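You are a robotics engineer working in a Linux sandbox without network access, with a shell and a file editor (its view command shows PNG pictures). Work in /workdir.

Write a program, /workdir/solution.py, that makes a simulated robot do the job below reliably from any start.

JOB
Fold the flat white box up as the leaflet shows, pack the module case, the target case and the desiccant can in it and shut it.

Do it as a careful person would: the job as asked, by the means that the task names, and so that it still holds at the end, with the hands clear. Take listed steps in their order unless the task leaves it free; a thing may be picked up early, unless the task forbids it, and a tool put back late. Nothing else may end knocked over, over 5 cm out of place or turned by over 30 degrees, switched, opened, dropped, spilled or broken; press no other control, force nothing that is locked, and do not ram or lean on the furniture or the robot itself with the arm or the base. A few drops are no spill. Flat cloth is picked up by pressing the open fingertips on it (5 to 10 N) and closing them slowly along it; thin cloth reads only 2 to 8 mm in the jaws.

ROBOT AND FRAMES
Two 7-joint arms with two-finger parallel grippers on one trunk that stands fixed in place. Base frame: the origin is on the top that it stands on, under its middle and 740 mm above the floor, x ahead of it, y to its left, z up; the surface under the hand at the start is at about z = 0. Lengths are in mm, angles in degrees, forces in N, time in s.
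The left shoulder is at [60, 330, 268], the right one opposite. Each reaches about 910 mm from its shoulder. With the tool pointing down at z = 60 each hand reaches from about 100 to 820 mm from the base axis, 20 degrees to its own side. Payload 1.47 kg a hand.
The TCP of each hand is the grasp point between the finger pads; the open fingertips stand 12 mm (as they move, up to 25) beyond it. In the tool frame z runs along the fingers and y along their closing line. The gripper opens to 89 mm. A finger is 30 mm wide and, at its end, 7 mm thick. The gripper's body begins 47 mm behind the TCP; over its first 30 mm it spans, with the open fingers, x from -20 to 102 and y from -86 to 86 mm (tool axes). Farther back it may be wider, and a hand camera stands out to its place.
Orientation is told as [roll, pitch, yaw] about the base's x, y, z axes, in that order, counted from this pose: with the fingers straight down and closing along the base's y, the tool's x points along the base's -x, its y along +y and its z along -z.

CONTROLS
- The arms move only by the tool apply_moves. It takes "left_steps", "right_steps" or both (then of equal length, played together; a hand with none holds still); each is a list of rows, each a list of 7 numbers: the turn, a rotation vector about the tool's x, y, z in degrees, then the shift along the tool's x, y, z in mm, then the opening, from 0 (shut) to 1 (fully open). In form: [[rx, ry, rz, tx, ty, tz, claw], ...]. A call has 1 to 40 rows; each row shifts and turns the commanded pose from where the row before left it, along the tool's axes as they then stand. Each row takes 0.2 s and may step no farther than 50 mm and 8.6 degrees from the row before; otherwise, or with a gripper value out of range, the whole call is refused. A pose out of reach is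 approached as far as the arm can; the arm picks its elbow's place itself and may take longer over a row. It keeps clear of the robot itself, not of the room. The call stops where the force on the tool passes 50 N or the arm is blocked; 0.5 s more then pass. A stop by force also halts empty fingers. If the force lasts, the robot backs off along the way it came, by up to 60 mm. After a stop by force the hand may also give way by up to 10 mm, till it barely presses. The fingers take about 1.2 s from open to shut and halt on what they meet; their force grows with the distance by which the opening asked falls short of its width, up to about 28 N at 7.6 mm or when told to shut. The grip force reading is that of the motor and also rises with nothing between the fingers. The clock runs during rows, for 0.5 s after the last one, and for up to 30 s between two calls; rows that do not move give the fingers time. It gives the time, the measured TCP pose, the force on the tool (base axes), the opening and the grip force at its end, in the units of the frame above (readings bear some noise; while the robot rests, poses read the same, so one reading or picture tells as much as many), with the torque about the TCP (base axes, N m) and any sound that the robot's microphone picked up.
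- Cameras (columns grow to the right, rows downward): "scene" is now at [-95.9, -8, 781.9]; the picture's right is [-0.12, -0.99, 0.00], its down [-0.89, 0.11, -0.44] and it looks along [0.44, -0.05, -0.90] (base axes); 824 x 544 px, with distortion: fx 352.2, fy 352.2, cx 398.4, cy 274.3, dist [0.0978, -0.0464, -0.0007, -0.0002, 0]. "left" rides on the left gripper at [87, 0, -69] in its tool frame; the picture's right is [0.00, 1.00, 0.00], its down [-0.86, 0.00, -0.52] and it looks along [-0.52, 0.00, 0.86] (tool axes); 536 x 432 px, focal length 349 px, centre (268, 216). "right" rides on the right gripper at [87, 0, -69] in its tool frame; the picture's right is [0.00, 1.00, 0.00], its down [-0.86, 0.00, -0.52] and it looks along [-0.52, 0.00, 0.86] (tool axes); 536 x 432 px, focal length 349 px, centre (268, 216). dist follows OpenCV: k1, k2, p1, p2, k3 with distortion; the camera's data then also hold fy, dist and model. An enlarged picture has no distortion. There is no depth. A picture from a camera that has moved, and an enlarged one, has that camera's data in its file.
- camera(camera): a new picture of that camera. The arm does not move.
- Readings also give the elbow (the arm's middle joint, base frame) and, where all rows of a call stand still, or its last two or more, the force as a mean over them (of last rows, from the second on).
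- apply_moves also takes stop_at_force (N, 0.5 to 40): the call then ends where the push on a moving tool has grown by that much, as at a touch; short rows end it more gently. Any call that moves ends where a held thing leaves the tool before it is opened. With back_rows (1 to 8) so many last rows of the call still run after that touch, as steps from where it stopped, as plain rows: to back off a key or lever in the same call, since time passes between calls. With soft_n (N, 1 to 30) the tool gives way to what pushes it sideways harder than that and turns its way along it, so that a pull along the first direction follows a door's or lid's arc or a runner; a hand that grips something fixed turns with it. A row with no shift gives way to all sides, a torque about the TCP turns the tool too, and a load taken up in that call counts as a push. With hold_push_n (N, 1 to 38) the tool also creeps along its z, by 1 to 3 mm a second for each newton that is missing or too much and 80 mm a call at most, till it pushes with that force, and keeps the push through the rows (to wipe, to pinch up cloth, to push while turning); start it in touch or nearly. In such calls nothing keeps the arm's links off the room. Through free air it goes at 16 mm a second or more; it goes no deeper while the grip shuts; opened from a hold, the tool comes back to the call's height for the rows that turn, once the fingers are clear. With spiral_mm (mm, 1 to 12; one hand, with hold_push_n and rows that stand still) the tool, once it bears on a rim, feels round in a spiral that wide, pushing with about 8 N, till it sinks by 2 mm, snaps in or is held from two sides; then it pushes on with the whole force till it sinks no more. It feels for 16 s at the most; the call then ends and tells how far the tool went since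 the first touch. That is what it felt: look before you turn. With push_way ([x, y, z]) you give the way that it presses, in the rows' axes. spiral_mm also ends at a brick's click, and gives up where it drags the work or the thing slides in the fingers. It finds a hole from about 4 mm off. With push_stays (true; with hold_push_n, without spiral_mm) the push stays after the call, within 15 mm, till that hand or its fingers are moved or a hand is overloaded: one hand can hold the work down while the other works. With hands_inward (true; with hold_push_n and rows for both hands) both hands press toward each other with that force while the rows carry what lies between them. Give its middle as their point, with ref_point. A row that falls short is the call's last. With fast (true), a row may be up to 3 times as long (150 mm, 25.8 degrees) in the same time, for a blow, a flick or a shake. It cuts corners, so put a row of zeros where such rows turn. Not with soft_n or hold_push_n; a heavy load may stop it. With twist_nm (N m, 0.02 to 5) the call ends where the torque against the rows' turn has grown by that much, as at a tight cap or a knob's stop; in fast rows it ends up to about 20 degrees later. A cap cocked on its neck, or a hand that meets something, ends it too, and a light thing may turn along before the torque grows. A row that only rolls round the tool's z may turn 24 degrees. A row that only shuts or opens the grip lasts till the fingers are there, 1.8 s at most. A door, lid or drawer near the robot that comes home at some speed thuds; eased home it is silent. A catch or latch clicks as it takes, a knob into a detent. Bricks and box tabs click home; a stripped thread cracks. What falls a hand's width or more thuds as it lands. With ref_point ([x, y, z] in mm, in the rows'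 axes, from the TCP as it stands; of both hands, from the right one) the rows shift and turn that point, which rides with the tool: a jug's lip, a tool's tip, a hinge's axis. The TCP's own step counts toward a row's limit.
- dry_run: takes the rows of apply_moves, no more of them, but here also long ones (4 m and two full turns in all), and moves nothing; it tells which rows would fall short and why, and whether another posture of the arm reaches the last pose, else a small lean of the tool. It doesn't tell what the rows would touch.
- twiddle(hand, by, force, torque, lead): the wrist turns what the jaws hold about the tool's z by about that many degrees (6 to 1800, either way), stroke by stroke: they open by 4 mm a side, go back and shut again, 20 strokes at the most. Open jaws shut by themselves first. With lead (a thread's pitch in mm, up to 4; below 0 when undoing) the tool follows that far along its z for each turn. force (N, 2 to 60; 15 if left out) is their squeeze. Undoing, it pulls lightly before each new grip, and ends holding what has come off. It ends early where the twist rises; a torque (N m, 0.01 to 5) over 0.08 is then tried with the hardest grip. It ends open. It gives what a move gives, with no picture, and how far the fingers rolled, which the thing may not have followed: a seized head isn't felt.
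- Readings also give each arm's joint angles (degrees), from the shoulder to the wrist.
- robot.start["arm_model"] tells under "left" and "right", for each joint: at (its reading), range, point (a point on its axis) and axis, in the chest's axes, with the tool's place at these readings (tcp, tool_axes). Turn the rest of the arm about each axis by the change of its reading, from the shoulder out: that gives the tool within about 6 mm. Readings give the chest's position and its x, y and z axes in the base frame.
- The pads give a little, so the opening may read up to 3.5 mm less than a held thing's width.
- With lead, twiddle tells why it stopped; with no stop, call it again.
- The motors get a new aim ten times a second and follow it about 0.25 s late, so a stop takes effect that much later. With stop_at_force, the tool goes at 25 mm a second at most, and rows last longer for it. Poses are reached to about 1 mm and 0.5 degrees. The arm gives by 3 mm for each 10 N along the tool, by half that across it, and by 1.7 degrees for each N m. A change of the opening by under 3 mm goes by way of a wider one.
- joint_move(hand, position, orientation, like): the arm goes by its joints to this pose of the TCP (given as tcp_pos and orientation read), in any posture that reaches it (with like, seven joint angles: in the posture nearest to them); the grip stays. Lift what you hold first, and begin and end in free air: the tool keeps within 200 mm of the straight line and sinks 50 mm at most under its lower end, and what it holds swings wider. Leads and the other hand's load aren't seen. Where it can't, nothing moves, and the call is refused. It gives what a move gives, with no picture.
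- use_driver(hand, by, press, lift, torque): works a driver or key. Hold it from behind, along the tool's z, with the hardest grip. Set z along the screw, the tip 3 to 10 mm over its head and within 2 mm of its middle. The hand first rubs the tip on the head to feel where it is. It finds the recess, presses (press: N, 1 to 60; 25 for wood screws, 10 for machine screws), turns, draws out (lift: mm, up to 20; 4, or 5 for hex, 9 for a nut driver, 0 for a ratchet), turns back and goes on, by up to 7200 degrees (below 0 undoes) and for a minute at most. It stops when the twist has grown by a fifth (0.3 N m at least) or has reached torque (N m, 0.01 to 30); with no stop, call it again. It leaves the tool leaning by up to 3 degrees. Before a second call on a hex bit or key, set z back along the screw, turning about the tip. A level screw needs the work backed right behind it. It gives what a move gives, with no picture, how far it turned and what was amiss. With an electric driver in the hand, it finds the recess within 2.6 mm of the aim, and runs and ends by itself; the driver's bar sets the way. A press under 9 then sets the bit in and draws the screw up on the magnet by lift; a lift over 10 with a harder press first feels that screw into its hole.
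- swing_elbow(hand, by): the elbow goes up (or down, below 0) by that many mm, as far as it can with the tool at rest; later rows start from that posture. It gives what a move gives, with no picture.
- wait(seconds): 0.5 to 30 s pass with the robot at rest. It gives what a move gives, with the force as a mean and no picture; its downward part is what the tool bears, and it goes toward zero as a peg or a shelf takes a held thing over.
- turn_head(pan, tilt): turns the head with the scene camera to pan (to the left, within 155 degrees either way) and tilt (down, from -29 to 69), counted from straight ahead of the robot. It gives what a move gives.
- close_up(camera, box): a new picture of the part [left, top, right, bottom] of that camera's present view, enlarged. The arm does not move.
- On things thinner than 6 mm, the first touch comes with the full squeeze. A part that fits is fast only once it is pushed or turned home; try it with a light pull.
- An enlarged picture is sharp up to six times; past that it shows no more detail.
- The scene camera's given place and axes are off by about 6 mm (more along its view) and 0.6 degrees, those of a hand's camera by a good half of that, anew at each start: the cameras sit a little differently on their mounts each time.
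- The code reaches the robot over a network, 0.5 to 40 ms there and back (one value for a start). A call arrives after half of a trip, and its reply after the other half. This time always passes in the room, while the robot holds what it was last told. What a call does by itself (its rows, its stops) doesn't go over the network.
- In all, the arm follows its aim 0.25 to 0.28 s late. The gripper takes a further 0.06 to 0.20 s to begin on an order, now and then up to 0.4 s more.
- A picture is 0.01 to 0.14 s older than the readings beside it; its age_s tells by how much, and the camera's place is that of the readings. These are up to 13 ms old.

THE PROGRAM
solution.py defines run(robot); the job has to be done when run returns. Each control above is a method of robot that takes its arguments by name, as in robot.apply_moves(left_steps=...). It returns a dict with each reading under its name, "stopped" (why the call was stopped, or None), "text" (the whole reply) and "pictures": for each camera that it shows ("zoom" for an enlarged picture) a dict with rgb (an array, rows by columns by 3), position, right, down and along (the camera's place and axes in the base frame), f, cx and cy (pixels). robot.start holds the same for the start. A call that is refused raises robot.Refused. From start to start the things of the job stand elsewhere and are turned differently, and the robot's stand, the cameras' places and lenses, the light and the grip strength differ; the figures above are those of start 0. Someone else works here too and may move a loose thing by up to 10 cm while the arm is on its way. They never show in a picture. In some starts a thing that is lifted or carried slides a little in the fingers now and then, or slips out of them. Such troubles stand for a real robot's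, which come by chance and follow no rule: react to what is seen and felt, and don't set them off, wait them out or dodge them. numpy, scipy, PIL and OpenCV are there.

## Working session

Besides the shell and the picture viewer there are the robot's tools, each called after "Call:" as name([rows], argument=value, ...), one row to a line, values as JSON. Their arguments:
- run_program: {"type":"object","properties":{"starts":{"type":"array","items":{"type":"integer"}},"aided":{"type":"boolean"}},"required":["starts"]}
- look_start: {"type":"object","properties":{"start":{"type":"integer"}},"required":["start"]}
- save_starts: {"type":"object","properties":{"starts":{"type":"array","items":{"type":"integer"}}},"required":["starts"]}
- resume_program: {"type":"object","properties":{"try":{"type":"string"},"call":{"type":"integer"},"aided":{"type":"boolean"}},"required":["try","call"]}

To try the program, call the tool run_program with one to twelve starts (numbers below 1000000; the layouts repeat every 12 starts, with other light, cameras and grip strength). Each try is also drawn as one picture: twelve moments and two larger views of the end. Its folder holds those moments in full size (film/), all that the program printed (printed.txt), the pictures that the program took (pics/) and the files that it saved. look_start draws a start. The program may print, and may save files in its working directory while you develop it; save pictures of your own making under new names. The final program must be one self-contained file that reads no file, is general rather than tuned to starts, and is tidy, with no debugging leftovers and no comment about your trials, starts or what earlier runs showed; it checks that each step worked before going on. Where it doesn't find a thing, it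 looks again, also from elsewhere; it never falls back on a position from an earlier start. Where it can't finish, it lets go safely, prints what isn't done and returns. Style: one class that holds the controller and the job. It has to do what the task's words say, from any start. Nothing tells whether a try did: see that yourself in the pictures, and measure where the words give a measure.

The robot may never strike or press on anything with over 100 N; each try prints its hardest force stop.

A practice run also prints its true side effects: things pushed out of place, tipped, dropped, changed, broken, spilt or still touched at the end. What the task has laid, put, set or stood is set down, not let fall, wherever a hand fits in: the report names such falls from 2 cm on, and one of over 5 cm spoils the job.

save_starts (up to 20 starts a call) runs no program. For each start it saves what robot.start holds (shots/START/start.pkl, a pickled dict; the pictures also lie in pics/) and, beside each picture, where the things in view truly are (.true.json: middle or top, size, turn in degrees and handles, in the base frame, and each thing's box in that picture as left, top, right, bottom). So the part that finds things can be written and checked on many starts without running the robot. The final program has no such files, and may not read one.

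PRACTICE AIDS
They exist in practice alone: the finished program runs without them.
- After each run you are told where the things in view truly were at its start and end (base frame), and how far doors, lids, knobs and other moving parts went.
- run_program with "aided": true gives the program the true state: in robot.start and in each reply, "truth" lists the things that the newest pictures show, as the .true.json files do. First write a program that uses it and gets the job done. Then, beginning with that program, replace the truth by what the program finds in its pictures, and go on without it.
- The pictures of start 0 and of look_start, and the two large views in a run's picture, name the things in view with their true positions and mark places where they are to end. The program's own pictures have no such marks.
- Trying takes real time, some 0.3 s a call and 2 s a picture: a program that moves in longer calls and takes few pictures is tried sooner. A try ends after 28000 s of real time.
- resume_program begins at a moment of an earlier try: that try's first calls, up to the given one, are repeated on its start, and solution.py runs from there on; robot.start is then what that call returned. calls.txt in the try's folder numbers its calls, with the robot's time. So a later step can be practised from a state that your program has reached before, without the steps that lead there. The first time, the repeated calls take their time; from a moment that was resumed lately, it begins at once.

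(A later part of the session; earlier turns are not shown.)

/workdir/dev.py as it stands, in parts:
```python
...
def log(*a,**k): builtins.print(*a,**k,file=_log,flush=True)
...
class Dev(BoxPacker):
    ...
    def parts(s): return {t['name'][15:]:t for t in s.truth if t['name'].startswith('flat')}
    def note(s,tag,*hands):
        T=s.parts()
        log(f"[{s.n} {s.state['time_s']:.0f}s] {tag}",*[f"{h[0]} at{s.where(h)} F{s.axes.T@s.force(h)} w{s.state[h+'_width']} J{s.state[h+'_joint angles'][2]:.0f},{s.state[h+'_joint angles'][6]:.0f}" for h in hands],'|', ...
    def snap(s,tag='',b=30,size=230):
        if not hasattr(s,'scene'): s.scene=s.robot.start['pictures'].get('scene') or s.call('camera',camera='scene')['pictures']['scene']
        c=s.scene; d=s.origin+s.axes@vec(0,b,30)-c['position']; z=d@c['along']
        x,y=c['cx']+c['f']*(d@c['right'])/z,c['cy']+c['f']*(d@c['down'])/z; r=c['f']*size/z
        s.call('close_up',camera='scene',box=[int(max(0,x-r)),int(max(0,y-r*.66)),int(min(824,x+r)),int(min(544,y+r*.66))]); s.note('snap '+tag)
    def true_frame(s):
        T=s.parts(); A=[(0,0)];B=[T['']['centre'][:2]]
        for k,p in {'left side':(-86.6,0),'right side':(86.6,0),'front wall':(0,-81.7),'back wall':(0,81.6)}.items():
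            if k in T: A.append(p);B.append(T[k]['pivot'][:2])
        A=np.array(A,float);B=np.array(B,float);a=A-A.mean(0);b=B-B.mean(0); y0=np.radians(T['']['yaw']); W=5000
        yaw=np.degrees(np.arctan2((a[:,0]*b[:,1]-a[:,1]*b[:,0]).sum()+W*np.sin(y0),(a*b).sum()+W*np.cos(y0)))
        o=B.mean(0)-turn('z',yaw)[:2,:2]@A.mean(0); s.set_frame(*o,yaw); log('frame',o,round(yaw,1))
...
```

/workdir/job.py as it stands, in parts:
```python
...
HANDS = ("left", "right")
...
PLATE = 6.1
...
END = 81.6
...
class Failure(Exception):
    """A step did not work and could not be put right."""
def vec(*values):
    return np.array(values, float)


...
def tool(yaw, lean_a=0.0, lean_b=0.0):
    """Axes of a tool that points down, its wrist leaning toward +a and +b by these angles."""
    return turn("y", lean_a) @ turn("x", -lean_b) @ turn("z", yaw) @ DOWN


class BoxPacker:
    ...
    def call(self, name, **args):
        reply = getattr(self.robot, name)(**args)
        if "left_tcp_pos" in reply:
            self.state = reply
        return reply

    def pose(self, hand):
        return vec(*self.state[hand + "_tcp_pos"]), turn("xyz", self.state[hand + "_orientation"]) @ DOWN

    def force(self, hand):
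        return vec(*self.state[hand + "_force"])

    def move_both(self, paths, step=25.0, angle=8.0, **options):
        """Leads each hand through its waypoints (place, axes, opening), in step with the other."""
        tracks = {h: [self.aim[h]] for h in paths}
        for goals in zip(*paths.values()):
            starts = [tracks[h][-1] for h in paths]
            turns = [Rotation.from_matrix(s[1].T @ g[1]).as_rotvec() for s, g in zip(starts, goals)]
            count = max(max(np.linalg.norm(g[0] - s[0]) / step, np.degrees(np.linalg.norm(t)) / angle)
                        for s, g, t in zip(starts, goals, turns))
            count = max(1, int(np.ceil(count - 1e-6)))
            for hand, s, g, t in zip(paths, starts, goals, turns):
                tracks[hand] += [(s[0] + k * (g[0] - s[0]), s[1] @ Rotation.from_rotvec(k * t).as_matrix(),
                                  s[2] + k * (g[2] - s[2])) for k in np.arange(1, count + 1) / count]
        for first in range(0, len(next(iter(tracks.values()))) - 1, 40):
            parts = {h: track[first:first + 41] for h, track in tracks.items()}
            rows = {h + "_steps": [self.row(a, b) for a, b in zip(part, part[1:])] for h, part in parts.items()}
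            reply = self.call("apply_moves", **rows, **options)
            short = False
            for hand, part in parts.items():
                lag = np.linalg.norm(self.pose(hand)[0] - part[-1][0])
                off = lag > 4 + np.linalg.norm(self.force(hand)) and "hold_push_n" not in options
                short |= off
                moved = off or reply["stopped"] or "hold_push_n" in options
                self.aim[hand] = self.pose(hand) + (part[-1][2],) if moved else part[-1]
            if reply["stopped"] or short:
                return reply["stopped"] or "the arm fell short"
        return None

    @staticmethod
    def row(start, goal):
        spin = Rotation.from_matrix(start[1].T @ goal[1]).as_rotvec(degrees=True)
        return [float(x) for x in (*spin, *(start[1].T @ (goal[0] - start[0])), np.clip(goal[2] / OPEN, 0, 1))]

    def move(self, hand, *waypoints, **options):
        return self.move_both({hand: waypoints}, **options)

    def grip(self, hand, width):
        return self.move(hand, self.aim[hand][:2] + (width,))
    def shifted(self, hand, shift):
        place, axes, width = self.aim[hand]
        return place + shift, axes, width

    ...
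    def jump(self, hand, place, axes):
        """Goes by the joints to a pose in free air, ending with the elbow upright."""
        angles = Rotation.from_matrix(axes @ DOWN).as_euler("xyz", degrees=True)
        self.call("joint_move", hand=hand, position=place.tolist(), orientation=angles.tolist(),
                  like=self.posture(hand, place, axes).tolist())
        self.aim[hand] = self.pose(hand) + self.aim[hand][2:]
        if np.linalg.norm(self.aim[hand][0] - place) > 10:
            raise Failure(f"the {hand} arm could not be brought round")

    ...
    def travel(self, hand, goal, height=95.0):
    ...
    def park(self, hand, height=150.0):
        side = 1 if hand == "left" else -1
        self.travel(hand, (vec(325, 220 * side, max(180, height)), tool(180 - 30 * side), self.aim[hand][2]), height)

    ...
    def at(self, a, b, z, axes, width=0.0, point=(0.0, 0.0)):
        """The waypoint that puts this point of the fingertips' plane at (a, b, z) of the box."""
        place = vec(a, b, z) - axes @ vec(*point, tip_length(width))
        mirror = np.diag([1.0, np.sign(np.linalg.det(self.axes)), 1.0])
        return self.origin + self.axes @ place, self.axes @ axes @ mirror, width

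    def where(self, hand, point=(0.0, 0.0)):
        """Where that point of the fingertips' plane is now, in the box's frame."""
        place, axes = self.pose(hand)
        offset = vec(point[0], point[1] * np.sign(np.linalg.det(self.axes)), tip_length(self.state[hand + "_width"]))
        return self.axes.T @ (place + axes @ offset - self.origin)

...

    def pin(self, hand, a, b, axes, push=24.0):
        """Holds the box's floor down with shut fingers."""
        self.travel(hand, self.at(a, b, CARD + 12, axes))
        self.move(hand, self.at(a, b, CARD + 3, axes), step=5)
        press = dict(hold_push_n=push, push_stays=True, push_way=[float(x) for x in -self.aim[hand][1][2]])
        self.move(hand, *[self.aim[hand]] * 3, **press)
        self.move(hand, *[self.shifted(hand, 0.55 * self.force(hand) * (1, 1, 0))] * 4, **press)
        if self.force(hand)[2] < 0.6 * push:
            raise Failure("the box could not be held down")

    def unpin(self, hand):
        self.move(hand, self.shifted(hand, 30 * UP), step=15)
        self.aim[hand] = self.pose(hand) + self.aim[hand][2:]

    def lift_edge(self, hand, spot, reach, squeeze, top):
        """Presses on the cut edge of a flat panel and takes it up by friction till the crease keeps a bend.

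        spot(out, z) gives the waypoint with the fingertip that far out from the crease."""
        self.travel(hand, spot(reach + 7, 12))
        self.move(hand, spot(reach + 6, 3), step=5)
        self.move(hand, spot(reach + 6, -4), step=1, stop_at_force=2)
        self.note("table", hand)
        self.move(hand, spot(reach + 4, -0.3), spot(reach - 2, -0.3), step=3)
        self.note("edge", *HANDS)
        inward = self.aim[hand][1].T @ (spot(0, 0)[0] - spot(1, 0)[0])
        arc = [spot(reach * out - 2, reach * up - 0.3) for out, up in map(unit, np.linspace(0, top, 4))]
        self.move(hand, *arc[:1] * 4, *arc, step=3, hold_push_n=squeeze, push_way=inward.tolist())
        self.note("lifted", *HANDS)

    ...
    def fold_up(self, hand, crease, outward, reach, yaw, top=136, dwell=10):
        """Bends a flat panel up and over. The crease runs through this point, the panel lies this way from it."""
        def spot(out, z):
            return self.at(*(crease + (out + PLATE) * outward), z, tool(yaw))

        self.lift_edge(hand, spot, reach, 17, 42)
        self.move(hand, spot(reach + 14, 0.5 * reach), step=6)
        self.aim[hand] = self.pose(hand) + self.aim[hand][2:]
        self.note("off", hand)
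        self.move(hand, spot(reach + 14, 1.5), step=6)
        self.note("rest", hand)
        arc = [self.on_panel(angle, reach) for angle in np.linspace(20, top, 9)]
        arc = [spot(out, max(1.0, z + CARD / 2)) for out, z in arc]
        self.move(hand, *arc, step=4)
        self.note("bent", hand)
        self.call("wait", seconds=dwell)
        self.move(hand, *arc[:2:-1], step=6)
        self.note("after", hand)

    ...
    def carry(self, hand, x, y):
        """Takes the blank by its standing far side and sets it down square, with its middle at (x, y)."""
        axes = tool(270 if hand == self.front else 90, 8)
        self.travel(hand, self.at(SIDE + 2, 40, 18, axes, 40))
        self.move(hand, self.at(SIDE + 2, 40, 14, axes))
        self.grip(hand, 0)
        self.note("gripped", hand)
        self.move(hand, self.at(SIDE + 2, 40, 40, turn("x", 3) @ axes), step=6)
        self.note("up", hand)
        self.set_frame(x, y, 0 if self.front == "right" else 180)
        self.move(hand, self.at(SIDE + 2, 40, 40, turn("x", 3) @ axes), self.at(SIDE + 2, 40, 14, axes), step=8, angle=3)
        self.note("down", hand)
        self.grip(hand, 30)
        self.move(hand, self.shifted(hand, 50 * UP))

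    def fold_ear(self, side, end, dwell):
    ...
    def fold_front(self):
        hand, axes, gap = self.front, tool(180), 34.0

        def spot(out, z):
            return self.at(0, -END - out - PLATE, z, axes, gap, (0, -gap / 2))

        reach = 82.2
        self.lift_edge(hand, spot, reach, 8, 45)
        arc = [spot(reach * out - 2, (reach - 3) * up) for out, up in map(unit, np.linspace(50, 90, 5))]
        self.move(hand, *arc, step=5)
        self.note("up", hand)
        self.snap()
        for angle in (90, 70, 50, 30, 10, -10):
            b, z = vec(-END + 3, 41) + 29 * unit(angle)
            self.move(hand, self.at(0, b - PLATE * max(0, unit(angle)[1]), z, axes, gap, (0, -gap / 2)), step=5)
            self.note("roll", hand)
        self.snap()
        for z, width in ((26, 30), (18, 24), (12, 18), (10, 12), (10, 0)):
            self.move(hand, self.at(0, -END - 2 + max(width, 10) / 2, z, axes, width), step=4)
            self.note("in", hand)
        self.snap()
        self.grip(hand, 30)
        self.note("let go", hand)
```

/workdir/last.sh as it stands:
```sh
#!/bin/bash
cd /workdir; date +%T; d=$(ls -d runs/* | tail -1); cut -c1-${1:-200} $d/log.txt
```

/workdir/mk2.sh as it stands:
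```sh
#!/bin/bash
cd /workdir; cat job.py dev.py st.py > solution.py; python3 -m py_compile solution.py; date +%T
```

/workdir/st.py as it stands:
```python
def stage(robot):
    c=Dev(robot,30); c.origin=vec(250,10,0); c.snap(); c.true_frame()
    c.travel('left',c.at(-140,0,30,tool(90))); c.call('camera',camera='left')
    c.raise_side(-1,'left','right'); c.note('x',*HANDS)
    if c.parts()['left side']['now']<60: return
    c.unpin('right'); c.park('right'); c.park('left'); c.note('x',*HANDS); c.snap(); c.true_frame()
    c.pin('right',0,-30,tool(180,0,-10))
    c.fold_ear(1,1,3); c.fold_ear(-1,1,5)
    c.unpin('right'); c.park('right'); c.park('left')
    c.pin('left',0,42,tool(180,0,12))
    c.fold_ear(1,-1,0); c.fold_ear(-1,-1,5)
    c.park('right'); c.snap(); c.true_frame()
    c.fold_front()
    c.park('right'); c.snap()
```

Call:
resume_program(try="018_start5", call=30, aided=true)

```text
start 5: the program ran to its end; ended at 120 s after 18 calls; force stops 0; side effects: sample box is still touched; picture: runs/020_start5/film.png
truly, at the start (base frame, mm): flat white box middle [151.0, 62.0, 2.0], turned 4.0 degrees; module case middle [413.0, -608.0, 10.0], turned -53.0 degrees; flat white box inside top [151.0, 63.0, 3.0], turned 4.0 degrees; target case middle [367.0, -454.0, 11.0], turned -54.0 degrees; desiccant can middle [248.0, -412.0, 16.0], turned 45.0 degrees; leaflet middle [507.0, 48.0, 133.0], turned -96.0 degrees; flat white box right front ear middle [264.0, -33.0, 2.0], turned to 0.0 degrees (shut 90.0, open 0.0); flat white box right side middle [257.0, 69.0, 2.0], turned to 0.0 degrees (shut 90.0, open 0.0); flat white box inner wall middle [162.0, -85.0, 2.0], turned to 0.0 degrees (shut 90.0, open 0.0); flat white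 box wall top middle [160.0, -62.0, 2.0], turned to 0.0 degrees (shut 90.0, open 0.0); flat white box front wall middle [158.0, -39.0, 2.0], turned to -0.0 degrees (shut 90.0, open 0.0); hex key middle [499.0, -352.0, 1.0], turned -78.0 degrees; flat white box right back ear middle [249.0, 170.0, 2.0], turned to 0.0 degrees (shut 90.0, open 0.0); test socket middle [182.0, -979.0, 6.0], turned -84.0 degrees; test socket middle [100.0, -979.0, 6.0], turned -95.0 degrees; hex key middle [259.0, -412.0, 2.0], turned -104.0 degrees
truly, at the end (base frame, mm): flat white box middle [253.0, 10.0, 2.0], turned 0.0 degrees; module case middle [413.0, -608.0, 10.0], turned -53.0 degrees; flat white box inside top [253.0, 12.0, 3.0], turned 0.0 degrees; target case middle [367.0, -454.0, 11.0], turned -54.0 degrees; flat white box right side middle [343.0, 9.0, 21.0], turned to 79.4 degrees (shut 90.0, open 0.0); flat white box left side middle [147.0, 11.0, 7.0], turned to 16.3 degrees (shut 90.0, open 0.0); flat white box right back ear middle [343.0, 110.0, 20.0], turned to -0.2 degrees (shut 90.0, open 0.0); flat white box right front ear middle [342.0, -93.0, 21.0], turned to -0.1 degrees (shut 90.0, open 0.0); flat white box left front ear middle [147.0, -92.0, 8.0], turned to 1.3 degrees (shut 90.0, open 0.0); flat white box left back ear middle [148.0, 111.0, 7.0], turned to 0.4 degrees (shut 90.0, open 0.0); flat white box back wall middle [253.0, 111.0, 2.0], turned to 0.2 degrees (shut 90.0, open 0.0); flat white box front wall middle [252.0, -91.0, 2.0], turned to 0.6 degrees (shut 90.0, open 0.0); flat white box wall top middle [252.0, -114.0, 2.0], turned to 0.0 degrees (shut 90.0, open 0.0); flat white box inner wall middle [251.0, -137.0, 2.0], turned to -0.0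 degrees (shut 90.0, open 0.0); leaflet middle [507.0, 48.0, 133.0], turned -96.0 degrees; flat white box right lid wing middle [351.0, 209.0, 2.0], turned to 0.0 degrees (shut 90.0, open 0.0)
truly, parts that move: flat white box right front ear turns from 90 (shut) to 0 (open) degrees: 0 at the start, -0.1 to 0 on the way, -0.1 at the end; flat white box right side turns from 90 (shut) to 0 (open) degrees: 0 at the start, 0 to 79.5 on the way, 79.4 at the end; flat white box inner wall turns from 90 (shut) to 0 (open) degrees: 0 at the start, 0 to 0 on the way, -0 at the end; flat white box wall top turns from 90 (shut) to 0 (open) degrees: 0 at the start, 0 to 0 on the way, 0 at the end; flat white box front wall turns from 90 (shut) to 0 (open) degrees: -0 at the start, -0 to 0.6 on the way, 0.6 at the end; flat white box right back ear turns from 90 (shut) to 0 (open) degrees: 0 at the start, -0.2 to 0 on the way, -0.2 at the end; flat white box right lid wing turns from 90 (shut) to 0 (open) degrees: -0 at the start, -0 to -0 on the way, 0 at the end; flat white box lid turns from 90 (shut) to 0 (open) degrees: -0 at the start, -0 to -0 on the way, -0 at the end
```

```bash
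cd /workdir; ./last.sh
```

```text
13:51:36
[32 78s] snap  |  [250, 9, 2] 0.0 0
frame [250.   9.] 0.0
[41 93s] table l at[-137.8   -1.5    0. ] F[-0.3 -0.7  1.1] w0.0 J41,-8 | RS=79 [250, 9, 2] 0.0 0
[42 94s] edge l at[-131.6    0.6   -0.1] F[-9.6 -0.2  5.3] w0.0 J41,-11 r at[64.6  2.1  2.4] F[-2.7 -0.8 23.4] w0.0 J27,-33 | RS=79 [250, 9, 2] 0.0 0
[43 98s] lifted l at[-118.9    2.9   24.1] F[-13.2   2.3   3.6] w0.0 J39,-20 r at[67.3  1.9  2.4] F[ 1.4 -0.7 24.9] w0.0 J27,-33 | LS=39 RS=79 [253, 10, 1] 0.0 0
  <44> SHORT [('left', array([ 5.2, -2.3,  1.3]), [41.6, -6.2, 41.7, 158.4, 8.0, 26.0, -13.8])]
[44 99s] off l at[-140.3   -2.5   20.8] F[ 0.7 -0.9 -0.6] w0.0 J42,-14 | LS=14 RS=79 [253, 10, 2] 0.0 0
[45 101s] rest l at[-146.4    1.2    1.9] F[ 0.2 -0.4  0.6] w0.0 J42,-10 | LS=14 RS=79 [253, 10, 2] 0.0 0
[46 106s] bent l at[-76.3  -0.6  17.3] F[-0.8  0.3  0.5] w0.0 J36,-21 | LS=16 RS=79 [253, 10, 2] 0.0 0
[48 120s] after l at[-115.4    0.3   22.6] F[ 0.1  0.3 -0.1] w0.0 J39,-19 | LS=16 RS=79 [253, 10, 2] 0.0 0
[48 120s] x l at[-115.4    0.3   22.6] F[ 0.1  0.3 -0.1] w0.0 J39,-19 r at[67.3  2.   2.4] F[ 0.3 -1.4 25. ] w0.0 J27,-33 | LS=16 RS=79 [253, 10, 2] 0.0 0
```

```bash
cd /workdir; python3 - <<'E'
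s=open('job.py').read()
a=s.index('            short = False\n'); b=s.index('    @staticmethod\n    def row')
s=s[:a]+'''            self.aim.update({h: part[-1] for h, part in parts.items()})
            if reply["stopped"] or "as far as the arm can" in reply["text"]:
                self.settle(*paths)
                return reply["stopped"] or "the arm fell short"
        return None

    def settle(self, *hands):
        """Takes the measured pose as the one that the next rows start from."""
        self.aim.update({h: self.pose(h) + self.aim[h][2:] for h in hands})

'''+s[b:]
s=s.replace("        self.aim[hand] = self.pose(hand) + self.aim[hand][2:]\n","        self.settle(hand)\n")
s=s.replace("push=24.0","push=32.0")
s=s.replace('''        self.lift_edge(hand, spot, reach, 17, 42)
        self.move(hand, spot(reach + 14, 0.5 * reach), step=6)
''','''        self.lift_edge(hand, spot, reach, 16, 40)
        self.move(hand, *[spot(reach * out - 2, reach * up - 1) for out, up in map(unit, (55, 70, 85))], step=3)
        self.note("on", hand)
        self.move(hand, spot(reach + 14, 0.8 * reach), step=8)
''')
s=s.replace("self.move(hand, spot(reach + 14, 1.5), step=6)","self.move(hand, spot(reach + 12, 1.5), step=8)")
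open('job.py','w').write(s)
E
./mk2.sh
```

```text
13:52:12
```

Call:
resume_program(try="018_start5", call=30, aided=true)

```text
start 5: the program ran to its end; ended at 138 s after 27 calls; force stops 2, the hardest at 52 N; side effects: sample box is still touched; picture: runs/021_start5/film.png
truly, at the start (base frame, mm): flat white box middle [151.0, 62.0, 2.0], turned 4.0 degrees; module case middle [413.0, -608.0, 10.0], turned -53.0 degrees; flat white box inside top [151.0, 63.0, 3.0], turned 4.0 degrees; target case middle [367.0, -454.0, 11.0], turned -54.0 degrees; desiccant can middle [248.0, -412.0, 16.0], turned 45.0 degrees; leaflet middle [507.0, 48.0, 133.0], turned -96.0 degrees; flat white box right front ear middle [264.0, -33.0, 2.0], turned to 0.0 degrees (shut 90.0, open 0.0); flat white box right side middle [257.0, 69.0, 2.0], turned to 0.0 degrees (shut 90.0, open 0.0); flat white box inner wall middle [162.0, -85.0, 2.0], turned to 0.0 degrees (shut 90.0, open 0.0); flat white box wall top middle [160.0, -62.0, 2.0], turned to 0.0 degrees (shut 90.0, open 0.0); flat white box front wall middle [158.0, -39.0, 2.0], turned to -0.0 degrees (shut 90.0, open 0.0); hex key middle [499.0, -352.0, 1.0], turned -78.0 degrees; flat white box right back ear middle [249.0, 170.0, 2.0], turned to 0.0 degrees (shut 90.0, open 0.0); test socket middle [182.0, -979.0, 6.0], turned -84.0 degrees; test socket middle [100.0, -979.0, 6.0], turned -95.0 degrees; hex key middle [259.0, -412.0, 2.0], turned -104.0 degrees
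truly, at the end (base frame, mm): flat white box middle [251.0, 9.0, 2.0], turned 0.0 degrees; module case middle [413.0, -608.0, 10.0], turned -53.0 degrees; flat white box inside top [251.0, 11.0, 3.0], turned 0.0 degrees; target case middle [367.0, -454.0, 11.0], turned -54.0 degrees; flat white box front wall middle [251.0, -92.0, 2.0], turned to 0.2 degrees (shut 90.0, open 0.0); flat white box wall top middle [251.0, -115.0, 2.0], turned to 0.0 degrees (shut 90.0, open 0.0); flat white box right side middle [341.0, 9.0, 21.0], turned to 79.4 degrees (shut 90.0, open 0.0); flat white box left side middle [161.0, 10.0, 21.0], turned to 79.4 degrees (shut 90.0, open 0.0); flat white box right front ear middle [341.0, -93.0, 21.0], turned to -0.1 degrees (shut 90.0, open 0.0); flat white box left front ear middle [161.0, -93.0, 21.0], turned to -0.3 degrees (shut 90.0, open 0.0); flat white box inner wall middle [251.0, -137.0, 2.0], turned to -0.0 degrees (shut 90.0, open 0.0); flat white box back wall middle [251.0, 111.0, 2.0], turned to 0.1 degrees (shut 90.0, open 0.0); flat white box right back ear middle [342.0, 110.0, 21.0], turned to -0.2 degrees (shut 90.0, open 0.0); flat white box left back ear middle [161.0, 110.0, 21.0], turned to -0.3 degrees (shut 90.0, open 0.0); flat white box right lid wing middle [348.0, 209.0, 2.0], turned to 0.0 degrees (shut 90.0, open 0.0); flat white box lid middle [252.0, 207.0, 2.0], turned to -0.1 degrees (shut 90.0, open 0.0)
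truly, parts that move: flat white box right front ear turns from 90 (shut) to 0 (open) degrees: 0 at the start, -0.1 to 0 on the way, -0.1 at the end; flat white box right side turns from 90 (shut) to 0 (open) degrees: 0 at the start, 0 to 79.5 on the way, 79.4 at the end; flat white box inner wall turns from 90 (shut) to 0 (open) degrees: 0 at the start, 0 to 0 on the way, -0 at the end; flat white box wall top turns from 90 (shut) to 0 (open) degrees: 0 at the start, 0 to 0 on the way, 0 at the end; flat white box front wall turns from 90 (shut) to 0 (open) degrees: -0 at the start, -0 to 0.6 on the way, 0.2 at the end; flat white box right back ear turns from 90 (shut) to 0 (open) degrees: 0 at the start, -0.2 to 0 on the way, -0.2 at the end; flat white box right lid wing turns from 90 (shut) to 0 (open) degrees: -0 at the start, -0 to -0 on the way, 0 at the end; flat white box lid turns from 90 (shut) to 0 (open) degrees: -0 at the start, -0.2 to -0 on the way, -0.1 at the end
```

```bash
cd /workdir; ./last.sh
```

```text
13:54:36
[32 78s] snap  |  [250, 9, 2] 0.0 0
frame [250.   9.] 0.0
[41 93s] table l at[-137.4   -1.1    0.2] F[-0.4 -0.2 -0.1] w0.0 J41,-8 | RS=79 [250, 9, 1] 0.0 0
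[42 94s] edge l at[-131.6    0.     0.1] F[-8.5  1.2  6.2] w0.0 J41,-12 r at[65.1  2.1  2.3] F[-1.   0.8 33.5] w0.0 J27,-33 | RS=79 [250, 9, 1] 0.0 0
[43 98s] lifted l at[-121.3    1.4   23.7] F[-12.8  -0.9   2.4] w0.0 J39,-20 r at[66.   2.2  2.3] F[-1.1  0.8 32.6] w0.0 J27,-33 | LS=38 RS=79 [251, 10, 1] 0.0 0
[44 101s] on l at[-90.3   0.7  39.5] F[-3.8  2.4  7.8] w0.0 J36,-25 | LS=88 RS=79 [251, 9, 1] 0.0 0
[45 103s] off l at[-141.3    0.1   31. ] F[-0.5  0.2 -0.2] w0.0 J41,-18 | LS=42 RS=79 [251, 9, 1] 0.0 0
[46 104s] rest l at[-143.8    0.8    1.8] F[ 0.2  0.  -0.2] w0.0 J42,-10 | LS=42 RS=79 [251, 9, 1] 0.0 0
[47 110s] bent l at[-76.9   0.1  17.8] F[-3.9  0.2  1.4] w0.0 J36,-22 | LS=134 RS=79 [251, 9, 1] 0.0 0
[49 123s] after l at[-115.2   -0.4   22.3] F[-0.4 -0.2 -0.5] w0.0 J39,-19 | LS=79 RS=79 [251, 9, 1] 0.0 0
[49 123s] x l at[-115.2   -0.4   22.3] F[-0.4 -0.2 -0.5] w0.0 J39,-19 r at[66.4  2.1  2.4] F[ 0.4  0.7 31.7] w0.0 J27,-33 | LS=79 RS=79 [251, 9, 1] 0.0 0
[52 132s] x l at[ 76.4 211.9 154.8] F[ 1.2 -0.4 -0.9] w0.0 J10,-13 r at[  75.3 -228.1  155.5] F[ 0.2 -0.2 -0.8] w0.0 J17,-17 |  [251, 9, 2] 0.0 0
[53 132s] snap  |  [251, 9, 2] 0.0 0
frame [251.    9.4] 0.0
  <56> stopped in row 3 (right hand): the force on the tool passed its limit at 52 N (the readings are from after the stop); the commanded pose is now the measured one
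  <57> stopped in row 4 (right hand): the force on the tool passed its limit at 52 N (the readings are from after the stop); the commanded pose is now the measured one
FAIL the box could not be held down
```

```bash
cd /workdir; python3 - <<'E'
s=open('job.py').read()
a=s.index('        press = dict(hold_push_n'); b=s.index('        if self.force(hand)[2] < 0.6 * push')
s=s[:a]+'''        press = dict(push_stays=True, push_way=(-self.aim[hand][1][2]).tolist())
        self.move(hand, *[self.aim[hand]] * 3, hold_push_n=min(push, 14), **press)
        for ahead in (push / 14, 1) if push > 14 else ():
            shift = 0.4 * ahead * self.force(hand) * (1, 1, 0)
            self.move(hand, *[self.shifted(hand, k * shift) for k in (0.4, 0.8, 1, 1)], hold_push_n=push, **press)
            self.note("pin", hand)
'''+s[b:]
open('job.py','w').write(s)
E
cat > st.py <<'E'
def stage(robot):
    c=Dev(robot,52); c.origin=vec(250,10,0); c.snap(); c.true_frame()
    c.pin('right',0,-30,tool(180,0,-10),10)
    c.fold_ear(1,1,3); c.fold_ear(-1,1,5)
    c.unpin('right'); c.park('right'); c.park('left')
    c.pin('left',0,42,tool(180,0,12),24)
    c.fold_ear(1,-1,0); c.fold_ear(-1,-1,5)
    c.park('right'); c.snap(); c.true_frame()
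    c.fold_front()
    c.park('right'); c.snap()
E
./mk2.sh
```

```text
13:54:46
```

Call:
resume_program(try="021_start5", call=52, aided=true)

```text
start 5: the program ran to its end; ended at 251 s after 53 calls; force stops 1, the hardest at 51 N; side effects: sample box is still touched; picture: runs/022_start5/film.png
truly, at the start (base frame, mm): flat white box middle [151.0, 62.0, 2.0], turned 4.0 degrees; module case middle [413.0, -608.0, 10.0], turned -53.0 degrees; flat white box inside top [151.0, 63.0, 3.0], turned 4.0 degrees; target case middle [367.0, -454.0, 11.0], turned -54.0 degrees; desiccant can middle [248.0, -412.0, 16.0], turned 45.0 degrees; leaflet middle [507.0, 48.0, 133.0], turned -96.0 degrees; flat white box right front ear middle [264.0, -33.0, 2.0], turned to 0.0 degrees (shut 90.0, open 0.0); flat white box right side middle [257.0, 69.0, 2.0], turned to 0.0 degrees (shut 90.0, open 0.0); flat white box inner wall middle [162.0, -85.0, 2.0], turned to 0.0 degrees (shut 90.0, open 0.0); flat white box wall top middle [160.0, -62.0, 2.0], turned to 0.0 degrees (shut 90.0, open 0.0); flat white box front wall middle [158.0, -39.0, 2.0], turned to -0.0 degrees (shut 90.0, open 0.0); hex key middle [499.0, -352.0, 1.0], turned -78.0 degrees; flat white box right back ear middle [249.0, 170.0, 2.0], turned to 0.0 degrees (shut 90.0, open 0.0); test socket middle [182.0, -979.0, 6.0], turned -84.0 degrees; test socket middle [100.0, -979.0, 6.0], turned -95.0 degrees; hex key middle [259.0, -412.0, 2.0], turned -104.0 degrees
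truly, at the end (base frame, mm): flat white box middle [252.0, 10.0, 2.0], turned 0.0 degrees; module case middle [413.0, -608.0, 10.0], turned -53.0 degrees; flat white box inside top [252.0, 12.0, 3.0], turned 0.0 degrees; target case middle [367.0, -454.0, 11.0], turned -54.0 degrees; desiccant can middle [248.0, -412.0, 16.0], turned 45.0 degrees; flat white box back wall middle [252.0, 111.0, 2.0], turned to 0.1 degrees (shut 90.0, open 0.0); flat white box left back ear middle [183.0, 91.0, 25.0], turned to 83.6 degrees (shut 90.0, open 0.0); flat white box right back ear middle [322.0, 93.0, 25.0], turned to 77.7 degrees (shut 90.0, open 0.0); flat white box left side middle [161.0, 10.0, 21.0], turned to 77.7 degrees (shut 90.0, open 0.0); flat white box right side middle [343.0, 10.0, 21.0], turned to 76.7 degrees (shut 90.0, open 0.0); flat white box left front ear middle [184.0, -72.0, 26.0], turned to 80.1 degrees (shut 90.0, open 0.0); flat white box front wall middle [251.0, -91.0, 2.0], turned to 0.1 degrees (shut 90.0, open 0.0); flat white box right front ear middle [320.0, -77.0, 26.0], turned to 69.7 degrees (shut 90.0, open 0.0); flat white box lid middle [252.0, 207.0, 2.0], turned to -0.1 degrees (shut 90.0, open 0.0); flat white box wall top middle [251.0, -114.0, 2.0], turned to -0.0 degrees (shut 90.0, open 0.0); flat white box left lid wing middle [155.0, 210.0, 2.0], turned to 0.0 degrees (shut 90.0, open 0.0)
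truly, parts that move: flat white box right front ear turns from 90 (shut) to 0 (open) degrees: 0 at the start, -0.1 to 136.7 on the way, 69.7 at the end; flat white box right side turns from 90 (shut) to 0 (open) degrees: 0 at the start, 0 to 79.5 on the way, 76.7 at the end; flat white box inner wall turns from 90 (shut) to 0 (open) degrees: 0 at the start, -0.1 to 0 on the way, -0 at the end; flat white box wall top turns from 90 (shut) to 0 (open) degrees: 0 at the start, 0 to 0 on the way, -0 at the end; flat white box front wall turns from 90 (shut) to 0 (open) degrees: -0 at the start, -0 to 0.6 on the way, 0.1 at the end; flat white box right back ear turns from 90 (shut) to 0 (open) degrees: 0 at the start, -0.2 to 136.9 on the way, 77.7 at the end; flat white box right lid wing turns from 90 (shut) to 0 (open) degrees: -0 at the start, -0 to -0 on the way, 0 at the end; flat white box lid turns from 90 (shut) to 0 (open) degrees: -0 at the start, -0.2 to -0 on the way, -0.1 at the end
```

```bash
cd /workdir; ./last.sh
```

```text
13:59:51
[54 132s] snap  |  [251, 9, 2] 0.0 0
frame [251.    9.4] 0.0
[59 146s] ear l at[55.4 63.   9.6] F[ 0.   0.7 -0.2] w0.0 J40,95 | LS=79 RS=78 RB=137 [251, 10, 2] 0.0 0
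[61 152s] ear rest l at[ 75.1 111.    9.1] F[ 0.1 -0.2 -0.2] w0.0 J37,83 | LS=79 RS=77 RB=78 [251, 10, 2] 0.0 0
[63 160s] ear l at[-56.4  65.1   9.5] F[1.2 0.3 0. ] w0.0 J39,96 | LS=78 RS=77 LB=144 RB=78 [251, 10, 2] 0.0 0
[65 169s] ear rest l at[-75.9 108.7   9.8] F[ 0.2 -0.9 -0.2] w0.0 J35,89 | LS=77 RS=77 LB=84 [251, 10, 2] 0.0 0
[72 183s] pin l at[-1.8 40.6  2.9] F[ 2.5  2.  21.5] w0.0 J5,19 | LS=77 RS=77 LB=84 RB=78 [251, 10, 1] 0.0 0
[73 184s] pin l at[-1.8 40.6  2.8] F[ 0.1  0.4 21.8] w0.0 J5,18 | LS=77 RS=77 LB=84 RB=78 [251, 10, 1] 0.0 0
[75 193s] ear r at[ 57.  -64.1   8.4] F[-0.6 -1.2  0.4] w0.0 J47,101 | LS=77 RS=77 RF=137 LB=84 RB=78 [251, 10, 1] 0.0 0
[76 196s] ear rest r at[  76.3 -112.1    7.8] F[ 0.1 -0.8  0.7] w0.0 J46,88 | LS=77 RS=77 RF=70 LB=84 RB=78 [251, 10, 1] 0.0 0
[78 204s] ear r at[-55.9 -66.1   9.1] F[ 0.6 -0.4 -0.1] w0.0 J46,98 | LS=78 RS=77 LF=139 RF=70 LB=84 RB=78 [252, 10, 1] 0.0 0
[80 212s] ear rest r at[ -75.3 -110.5    8. ] F[ 0.1  0.1 -0.4] w0.0 J41,89 | LS=78 RS=77 LF=80 RF=70 LB=84 RB=78 [252, 10, 1] 0.0 0
[82 216s] snap  | LS=78 RS=77 LF=80 RF=70 LB=84 RB=78 [252, 10, 1] 0.0 0
frame [251.6  10. ] -0.1
[85 221s] table r at[  -0.1 -193.7    0.3] F[0.3 0.8 0.4] w33.7 J10,31 | LS=78 RS=77 LF=80 RF=70 LB=84 RB=78 [252, 10, 1] 0.0 0
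[86 222s] edge l at[-2.3 39.9  2.9] F[ 0.6  0.4 24.7] w0.0 J5,18 r at[  -1.1 -185.4    0.2] F[ 1.1 -3.8  0.7] w33.7 J12,34 | LS=78 RS=77 LF=80 RF=70 LB=84 RB=78 [252, 10, 1] 0.0 0
[87 228s] lifted l at[-2.3 39.9  2.9] F[-1.1  0.1 24.9] w0.0 J5,18 r at[ -1.5 -81.7  58.5] F[ 0.6 -0.2 -0.1] w33.7 J21,48 | LS=78 RS=77 LF=80 RF=70 LB=84 RB=78 [252, 10, 1] 0.0 0
[88 232s] up r at[ -1.5 -30.1  78. ] F[ -1.3 -16.8   2.8] w30.7 J24,53 | LS=78 RS=77 LF=80 RF=70 LB=84 RB=78 [252, 10, 1] 0.0 0
[89 232s] snap  | LS=78 RS=77 LF=80 RF=70 LB=84 RB=78 [252, 10, 1] 0.0 0
[90 233s] roll r at[  1.2 -26.9  75.4] F[ -2.7 -21.6  15.4] w31.2 J24,51 | LS=78 RS=77 LF=80 RF=70 LB=84 RB=78 [252, 10, 1] 0.0 0
  <91> stopped in row 3 (right hand): the force on the tool passed its limit at 51 N (the readings are from after the stop) (hand on the other arm); the commanded pose is now the measured one
[91 234s] roll r at[  2.7 -21.2  74.4] F[ 0.8  0.2 -0.3] w30.9 J23,48 | LS=78 RS=77 LF=80 RF=70 LB=84 RB=78 [252, 10, 2] 0.0 0
[92 237s] roll r at[ -1.4 -83.9  65. ] F[-0.6 -0.   0. ] w34.5 J22,48 | LS=78 RS=77 LF=80 RF=70 LB=84 RB=78 [252, 10, 2] 0.0 0
[93 238s] roll r at[ -1.5 -74.7  57.4] F[ 0.4  0.3 -0.6] w34.5 J23,50 | LS=78 RS=77 LF=80 RF=70 LB=84 RB=78 [252, 10, 2] 0.0 0
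[94 240s] roll r at[ -1.8 -68.6  46.6] F[-0.9 -2.  -0.2] w34.5 J24,51 | LS=78 RS=77 LF=80 RF=70 LB=84 RB=78 [252, 10, 2] 0.0 0
[95 241s] roll r at[ -1.7 -68.5  36.2] F[-0.1 -1.  -0.7] w34.5 J24,52 | LS=78 RS=77 LF=80 RF=70 LB=84 RB=78 [252, 10, 2] 0.0 0
[96 241s] snap  | LS=78 RS=77 LF=80 RF=70 LB=84 RB=78 [252, 10, 2] 0.0 0
[97 242s] in r at[ -1.  -70.8  27.2] F[0.2 0.  0.7] w30.5 J24,53 | LS=78 RS=77 LF=80 RF=70 LB=84 RB=78 [252, 10, 2] 0.0 0
[98 243s] in r at[ -1.3 -73.9  19.5] F[ 0.3  0.1 -0.7] w23.9 J24,53 | LS=78 RS=77 LF=80 RF=70 LB=84 RB=78 [252, 10, 2] 0.0 0
[99 244s] in r at[ -1.6 -76.6  13.2] F[ 0.3 -0.6 -0.3] w17.8 J24,54 | LS=78 RS=77 LF=80 RF=70 LB=84 RB=78 [252, 10, 2] 0.0 0
[100 245s] in r at[ -1.7 -79.8  11.7] F[0.3 0.9 0.3] w12.0 J24,53 | LS=78 RS=77 LF=80 RF=70 LB=84 RB=78 [252, 10, 2] 0.0 0
[101 246s] in r at[ -0.9 -81.   11.4] F[ 0.7  0.  -0.2] w0.3 J24,53 | LS=78 RS=77 LF=80 RF=70 LB=84 RB=78 [252, 10, 2] 0.0 0
[102 246s] snap  | LS=78 RS=77 LF=80 RF=70 LB=84 RB=78 [252, 10, 2] 0.0 0
[103 248s] let go r at[ -0.9 -81.   11. ] F[-0.2 -0.2  0.1] w30.0 J24,53 | LS=78 RS=77 LF=80 RF=70 LB=84 RB=78 [252, 10, 2] 0.0 0
[105 251s] snap  | LS=78 RS=77 LF=80 RF=70 LB=84 RB=78 [252, 10, 2] 0.0 0
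```

```bash
cd /workdir
python3 - <<'E'
s=open('job.py').read()
a=s.index('        arc = [spot(reach * out - 2, reach * up - 0.3)'); b=s.index('    @staticmethod\n    def on_panel')
s=s[:a]+'''        for angles in ((0, 0, 0), (0, top / 4), (top / 2,), (top,)):
            arc = [spot(reach * out - 2, reach * up) for out, up in map(unit, angles)]
            self.move(hand, *arc, step=3, hold_push_n=squeeze, push_way=inward.tolist())
            self.note("lifted", hand)
            if np.linalg.norm(self.pose(hand)[0] - arc[-1][0]) > 14:
                raise Failure("slipped")

'''+s[b:]
s=s.replace("self.lift_edge(hand, spot, reach, 8, 45)","self.lift_edge(hand, spot, reach, 12, 25)")
s=s.replace("np.linspace(50, 90, 5))]\n        self.move(hand, *arc, step=5)\n","np.linspace(40, 90, 6))]\n        self.move(hand, *arc[:3], step=5)\n        self.note('mid', hand)\n        self.move(hand, *arc[3:], step=5)\n")
s=s.replace('''        self.note("up", hand)
        self.snap()
''','''        self.note("up", hand)
        self.settle(hand)
        self.snap()
''')
open('job.py','w').write(s)
E
cat > st.py <<'E'
def stage(robot):
    c=Dev(robot,81); c.origin=vec(250,10,0); c.snap(); c.true_frame(); c.note('x',*HANDS)
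    c.fold_front()
    c.park('right'); c.snap()
E
./mk2.sh; sed -n 78,84p runs/022*/calls.txt
```

```text
14:00:11
78 204.0 s apply_moves
79 209.6 s wait
80 212.1 s apply_moves
81 216.1 s apply_moves
82 216.1 s close_up
83 218.6 s apply_moves
84 219.5 s apply_moves
```

Call:
resume_program(try="022_start5", call=81, aided=true)

```text
start 5: the program ran to its end; ended at 225 s after 8 calls; force stops 0; side effects: sample box is still touched; picture: runs/023_start5/film.png
truly, at the start (base frame, mm): flat white box middle [151.0, 62.0, 2.0], turned 4.0 degrees; module case middle [413.0, -608.0, 10.0], turned -53.0 degrees; flat white box inside top [151.0, 63.0, 3.0], turned 4.0 degrees; target case middle [367.0, -454.0, 11.0], turned -54.0 degrees; desiccant can middle [248.0, -412.0, 16.0], turned 45.0 degrees; leaflet middle [507.0, 48.0, 133.0], turned -96.0 degrees; flat white box right front ear middle [264.0, -33.0, 2.0], turned to 0.0 degrees (shut 90.0, open 0.0); flat white box right side middle [257.0, 69.0, 2.0], turned to 0.0 degrees (shut 90.0, open 0.0); flat white box inner wall middle [162.0, -85.0, 2.0], turned to 0.0 degrees (shut 90.0, open 0.0); flat white box wall top middle [160.0, -62.0, 2.0], turned to 0.0 degrees (shut 90.0, open 0.0); flat white box front wall middle [158.0, -39.0, 2.0], turned to -0.0 degrees (shut 90.0, open 0.0); hex key middle [499.0, -352.0, 1.0], turned -78.0 degrees; flat white box right back ear middle [249.0, 170.0, 2.0], turned to 0.0 degrees (shut 90.0, open 0.0); test socket middle [182.0, -979.0, 6.0], turned -84.0 degrees; test socket middle [100.0, -979.0, 6.0], turned -95.0 degrees; hex key middle [259.0, -412.0, 2.0], turned -104.0 degrees
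truly, at the end (base frame, mm): flat white box middle [252.0, 10.0, 1.0], turned 0.0 degrees; flat white box inside top [252.0, 12.0, 3.0], turned 0.0 degrees; desiccant can middle [248.0, -412.0, 16.0], turned 45.0 degrees; flat white box inner wall middle [251.0, -137.0, 2.0], turned to -0.0 degrees (shut 90.0, open 0.0); flat white box wall top middle [251.0, -114.0, 2.0], turned to -0.0 degrees (shut 90.0, open 0.0); flat white box back wall middle [252.0, 111.0, 1.0], turned to 0.2 degrees (shut 90.0, open 0.0); flat white box front wall middle [251.0, -91.0, 2.0], turned to -0.0 degrees (shut 90.0, open 0.0); flat white box left back ear middle [183.0, 91.0, 25.0], turned to 83.7 degrees (shut 90.0, open 0.0); flat white box left side middle [161.0, 10.0, 21.0], turned to 77.7 degrees (shut 90.0, open 0.0); flat white box right side middle [343.0, 10.0, 21.0], turned to 76.7 degrees (shut 90.0, open 0.0); flat white box right front ear middle [320.0, -77.0, 26.0], turned to 69.7 degrees (shut 90.0, open 0.0); flat white box left front ear middle [184.0, -72.0, 26.0], turned to 80.1 degrees (shut 90.0, open 0.0); flat white box lid middle [252.0, 207.0, 2.0], turned to -0.2 degrees (shut 90.0, open 0.0); flat white box left lid wing middle [155.0, 210.0, 2.0], turned to 0.0 degrees (shut 90.0, open 0.0); flat white box lid flap middle [252.0, 299.0, 2.0], turned to 0.0 degrees (shut 90.0, open 0.0); leaflet middle [507.0, 48.0, 133.0], turned -96.0 degrees
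truly, parts that move: flat white box right front ear turns from 90 (shut) to 0 (open) degrees: 0 at the start, -0.1 to 136.7 on the way, 69.7 at the end; flat white box right side turns from 90 (shut) to 0 (open) degrees: 0 at the start, 0 to 79.4 on the way, 76.7 at the end; flat white box inner wall turns from 90 (shut) to 0 (open) degrees: 0 at the start, 0 to 0 on the way, -0 at the end; flat white box wall top turns from 90 (shut) to 0 (open) degrees: 0 at the start, 0 to 0 on the way, -0 at the end; flat white box front wall turns from 90 (shut) to 0 (open) degrees: -0 at the start, -0 to 0.3 on the way, -0 at the end; flat white box right back ear turns from 90 (shut) to 0 (open) degrees: 0 at the start, -0.2 to 136.9 on the way, 77.7 at the end; flat white box lid turns from 90 (shut) to 0 (open) degrees: -0.2 at the start, -0.2 to -0.1 on the way, -0.2 at the end; flat white box lid flap turns from 90 (shut) to 0 (open) degrees: -0 at the start, -0 to -0 on the way, 0 at the end
```

```bash
cd /workdir; ./last.sh
```

```text
14:02:43
[83 216s] snap  | LS=78 RS=77 LF=80 RF=70 LB=84 [252, 10, 1] 0.0 0
frame [251.6  10. ] -0.1
[83 216s] x l at[-2.5 40.   2.6] F[-1.1  0.6 25.3] w0.0 J5,18 r at[  74.9 -231.1  153.1] F[-0.1  0.1  0.4] w0.0 J-6,-5 | LS=78 RS=77 LF=80 RF=70 LB=84 [252, 10, 1] 0.0 0
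[86 221s] table r at[  -1.  -191.9    0.1] F[-0.2  0.3  1.2] w33.4 J12,33 | LS=78 RS=77 LF=80 RF=70 LB=84 [252, 10, 1] 0.0 0
[87 222s] edge l at[-2.5 40.   2.6] F[-0.7  0.2 25.2] w0.0 J5,18 r at[  -0.8 -186.3    0.2] F[ 0.9 -1.7  0.6] w33.4 J12,33 | LS=78 RS=77 LF=80 RF=70 LB=84 [252, 10, 1] 0.0 0
[88 223s] lifted r at[  -0.5 -179.2    1.3] F[ 0.8 -0.7  2.4] w34.1 J12,34 | LS=78 RS=77 LF=80 RF=70 LB=84 [252, 10, 1] 0.0 0
[89 225s] lifted r at[  -0.4 -163.7    9.3] F[ 0.4  0.  -0.3] w33.7 J14,37 | LS=78 RS=77 LF=80 RF=70 LB=84 [252, 10, 1] 0.0 0
FAIL slipped
```

```bash
cd /workdir; cat > st.py <<'E'
def stage(robot):
    c=Dev(robot,81); c.origin=vec(250,10,0); c.snap(); c.true_frame()
    def probe(h,a,b,yaw,first=False):
        ax=tool(yaw)
        if first: c.travel(h,c.at(a,b,8,ax))
        c.move(h,c.at(a,b,6,ax))
        c.move(h,c.at(a,b,-4,ax),step=.8,stop_at_force=3)
        log(h,a,b,c.where(h),c.force(h)); c.move(h,c.at(a,b,7,ax))
    probe('right',0,-180,180,True)
    for o in (2,6,14,28,50): probe('right',0,-163.8-6.1+o,180)
    probe('right',48,-166.8-6.1+1.5,180)
    c.park('right'); c.unpin('left')
    probe('left',0,200,180,True)
    for o in (-8,2,6,20): probe('left',113.7+6.1-o,205,90,o==-8)
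    c.jump('left',vec(330,260,120),tool(180))
    for o in (-8,2,6,20): probe('left',45,303.8+6.1-o,180,o==-8)
E
./mk2.sh
```

```text
14:03:09
```

Call:
resume_program(try="022_start5", call=81, aided=true)

```text
start 5: the program ran to its end; ended at 288 s after 57 calls; force stops 0; side effects: none; picture: runs/024_start5/film.png
truly, at the start (base frame, mm): flat white box middle [151.0, 62.0, 2.0], turned 4.0 degrees; module case middle [413.0, -608.0, 10.0], turned -53.0 degrees; flat white box inside top [151.0, 63.0, 3.0], turned 4.0 degrees; target case middle [367.0, -454.0, 11.0], turned -54.0 degrees; desiccant can middle [248.0, -412.0, 16.0], turned 45.0 degrees; leaflet middle [507.0, 48.0, 133.0], turned -96.0 degrees; flat white box right front ear middle [264.0, -33.0, 2.0], turned to 0.0 degrees (shut 90.0, open 0.0); flat white box right side middle [257.0, 69.0, 2.0], turned to 0.0 degrees (shut 90.0, open 0.0); flat white box inner wall middle [162.0, -85.0, 2.0], turned to 0.0 degrees (shut 90.0, open 0.0); flat white box wall top middle [160.0, -62.0, 2.0], turned to 0.0 degrees (shut 90.0, open 0.0); flat white box front wall middle [158.0, -39.0, 2.0], turned to -0.0 degrees (shut 90.0, open 0.0); hex key middle [499.0, -352.0, 1.0], turned -78.0 degrees; flat white box right back ear middle [249.0, 170.0, 2.0], turned to 0.0 degrees (shut 90.0, open 0.0); test socket middle [182.0, -979.0, 6.0], turned -84.0 degrees; test socket middle [100.0, -979.0, 6.0], turned -95.0 degrees; hex key middle [259.0, -412.0, 2.0], turned -104.0 degrees
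truly, at the end (base frame, mm): flat white box middle [252.0, 10.0, 2.0], turned 0.0 degrees; module case middle [413.0, -608.0, 10.0], turned -53.0 degrees; flat white box inside top [252.0, 12.0, 3.0], turned 0.0 degrees; target case middle [367.0, -454.0, 11.0], turned -54.0 degrees; desiccant can middle [248.0, -412.0, 16.0], turned 45.0 degrees; flat white box lid flap middle [252.0, 299.0, 2.0], turned to -0.0 degrees (shut 90.0, open 0.0); flat white box lid middle [252.0, 207.0, 2.0], turned to -0.0 degrees (shut 90.0, open 0.0); flat white box right lid wing middle [349.0, 210.0, 2.0], turned to 0.0 degrees (shut 90.0, open 0.0); flat white box left lid wing middle [155.0, 210.0, 2.0], turned to 0.0 degrees (shut 90.0, open 0.0); flat white box back wall middle [252.0, 111.0, 2.0], turned to 0.0 degrees (shut 90.0, open 0.0); flat white box inner wall middle [251.0, -137.0, 2.0], turned to 1.0 degrees (shut 90.0, open 0.0); flat white box right back ear middle [322.0, 93.0, 25.0], turned to 77.7 degrees (shut 90.0, open 0.0); flat white box right front ear middle [320.0, -77.0, 26.0], turned to 69.7 degrees (shut 90.0, open 0.0); flat white box wall top middle [251.0, -114.0, 2.0], turned to 0.9 degrees (shut 90.0, open 0.0); flat white box front wall middle [251.0, -91.0, 2.0], turned to -0.0 degrees (shut 90.0, open 0.0); flat white box left back ear middle [183.0, 91.0, 25.0], turned to 83.6 degrees (shut 90.0, open 0.0)
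truly, parts that move: flat white box right front ear turns from 90 (shut) to 0 (open) degrees: 0 at the start, 0 to 69.7 on the way, 69.7 at the end; flat white box right side turns from 90 (shut) to 0 (open) degrees: 0 at the start, 0 to 76.7 on the way, 76.7 at the end; flat white box inner wall turns from 90 (shut) to 0 (open) degrees: 0 at the start, 0 to 1 on the way, 1 at the end; flat white box wall top turns from 90 (shut) to 0 (open) degrees: 0 at the start, 0 to 1.2 on the way, 0.9 at the end; flat white box front wall turns from 90 (shut) to 0 (open) degrees: -0 at the start, -0 to 1.9 on the way, -0 at the end; flat white box right back ear turns from 90 (shut) to 0 (open) degrees: 0 at the start, 0 to 77.7 on the way, 77.7 at the end; flat white box back wall turns from 90 (shut) to 0 (open) degrees: 0.2 at the start, -0 to 0.2 on the way, 0 at the end; flat white box left back ear turns from 90 (shut) to 0 (open) degrees: 83.7 at the start, 83.6 to 83.7 on the way, 83.6 at the end
```

```bash
cd /workdir; ./last.sh
```

```text
14:05:35
[83 216s] snap  | LS=78 RS=77 LF=80 RF=70 LB=84 RB=78 [252, 10, 1] 0.0 0
frame [251.6  10. ] -0.1
right 0 -180 [  -0.8 -179.2   -0.1] [ 0.  -0.2 -0.2]
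right 0 -167.9 [  -0.2 -168.1    2.8] [-0.1 -0.1  0.9]
right 0 -163.9 [   0.4 -163.9    2.8] [-0.4 -0.4 -0.3]
right 0 -155.9 [  -0.2 -155.9    2.9] [ 0.7 -0.1  0.5]
right 0 -141.9 [  -0.1 -141.5    2.7] [0.3 0.5 0.4]
right 0 -119.9 [   0.4 -120.5    3.1] [ 0.7 -0.1  0.5]
right 48 -171.4 [  47.3 -173.3    1.8] [ 0.6 -3.6  0.5]
left 0 200 [  1.7 200.6   2.9] [ 0.4 -0.3  0.4]
left 127.8 205 [126.6 204.5  -0.1] [-0.4 -0.5 -0.3]
left 117.8 205 [118.9 205.7   2. ] [ 0.1 -0.1  0.5]
left 113.8 205 [113.2 204.6   2.9] [-0.3  0.4  1.3]
left 99.8 205 [ 99.9 205.4   2.7] [-0.6  0.5  1.6]
left 45 317.90000000000003 [ 44.7 318.    0. ] [-0.5 -0.3  0.8]
left 45 307.90000000000003 [ 44.9 307.5   2.7] [ 0.4 -0.1  0.8]
left 45 303.90000000000003 [ 45.7 303.5   2.8] [0.3 0.6 0.2]
left 45 289.90000000000003 [ 44.5 289.8   2.9] [0.6 0.4 0.5]
```

```bash
cd /workdir; cat > st.py <<'E'
def stage(robot):
    c=Dev(robot,81); c.origin=vec(250,10,0); c.snap(); c.true_frame()
    h='right'; reach=82.2
    for gap in (34,0):
        def spot(out,z): return c.at(0,-END-out-PLATE,z,tool(180),gap,(0,-gap/2))
        def n(t): c.note(t+str(c.state[h+'_orientation']),h)
        c.travel(h,spot(reach+7,6),40)
        c.move(h,spot(reach+6,-4),step=1,stop_at_force=2); n('table')
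        for o in (3,0,-3,-6,-9):
            c.move(h,spot(reach+o,-.8),step=2); n(str(o))
        c.call('close_up',camera=h,box=[168,200,368,360])
        for z in (1,3,6,10):
            c.move(h,spot(reach-9,z),step=2); n('z'+str(z))
        c.call('close_up',camera=h,box=[168,200,368,360])
        c.move(h,spot(reach+7,10))
E
./mk2.sh
```

```text
14:06:49
```

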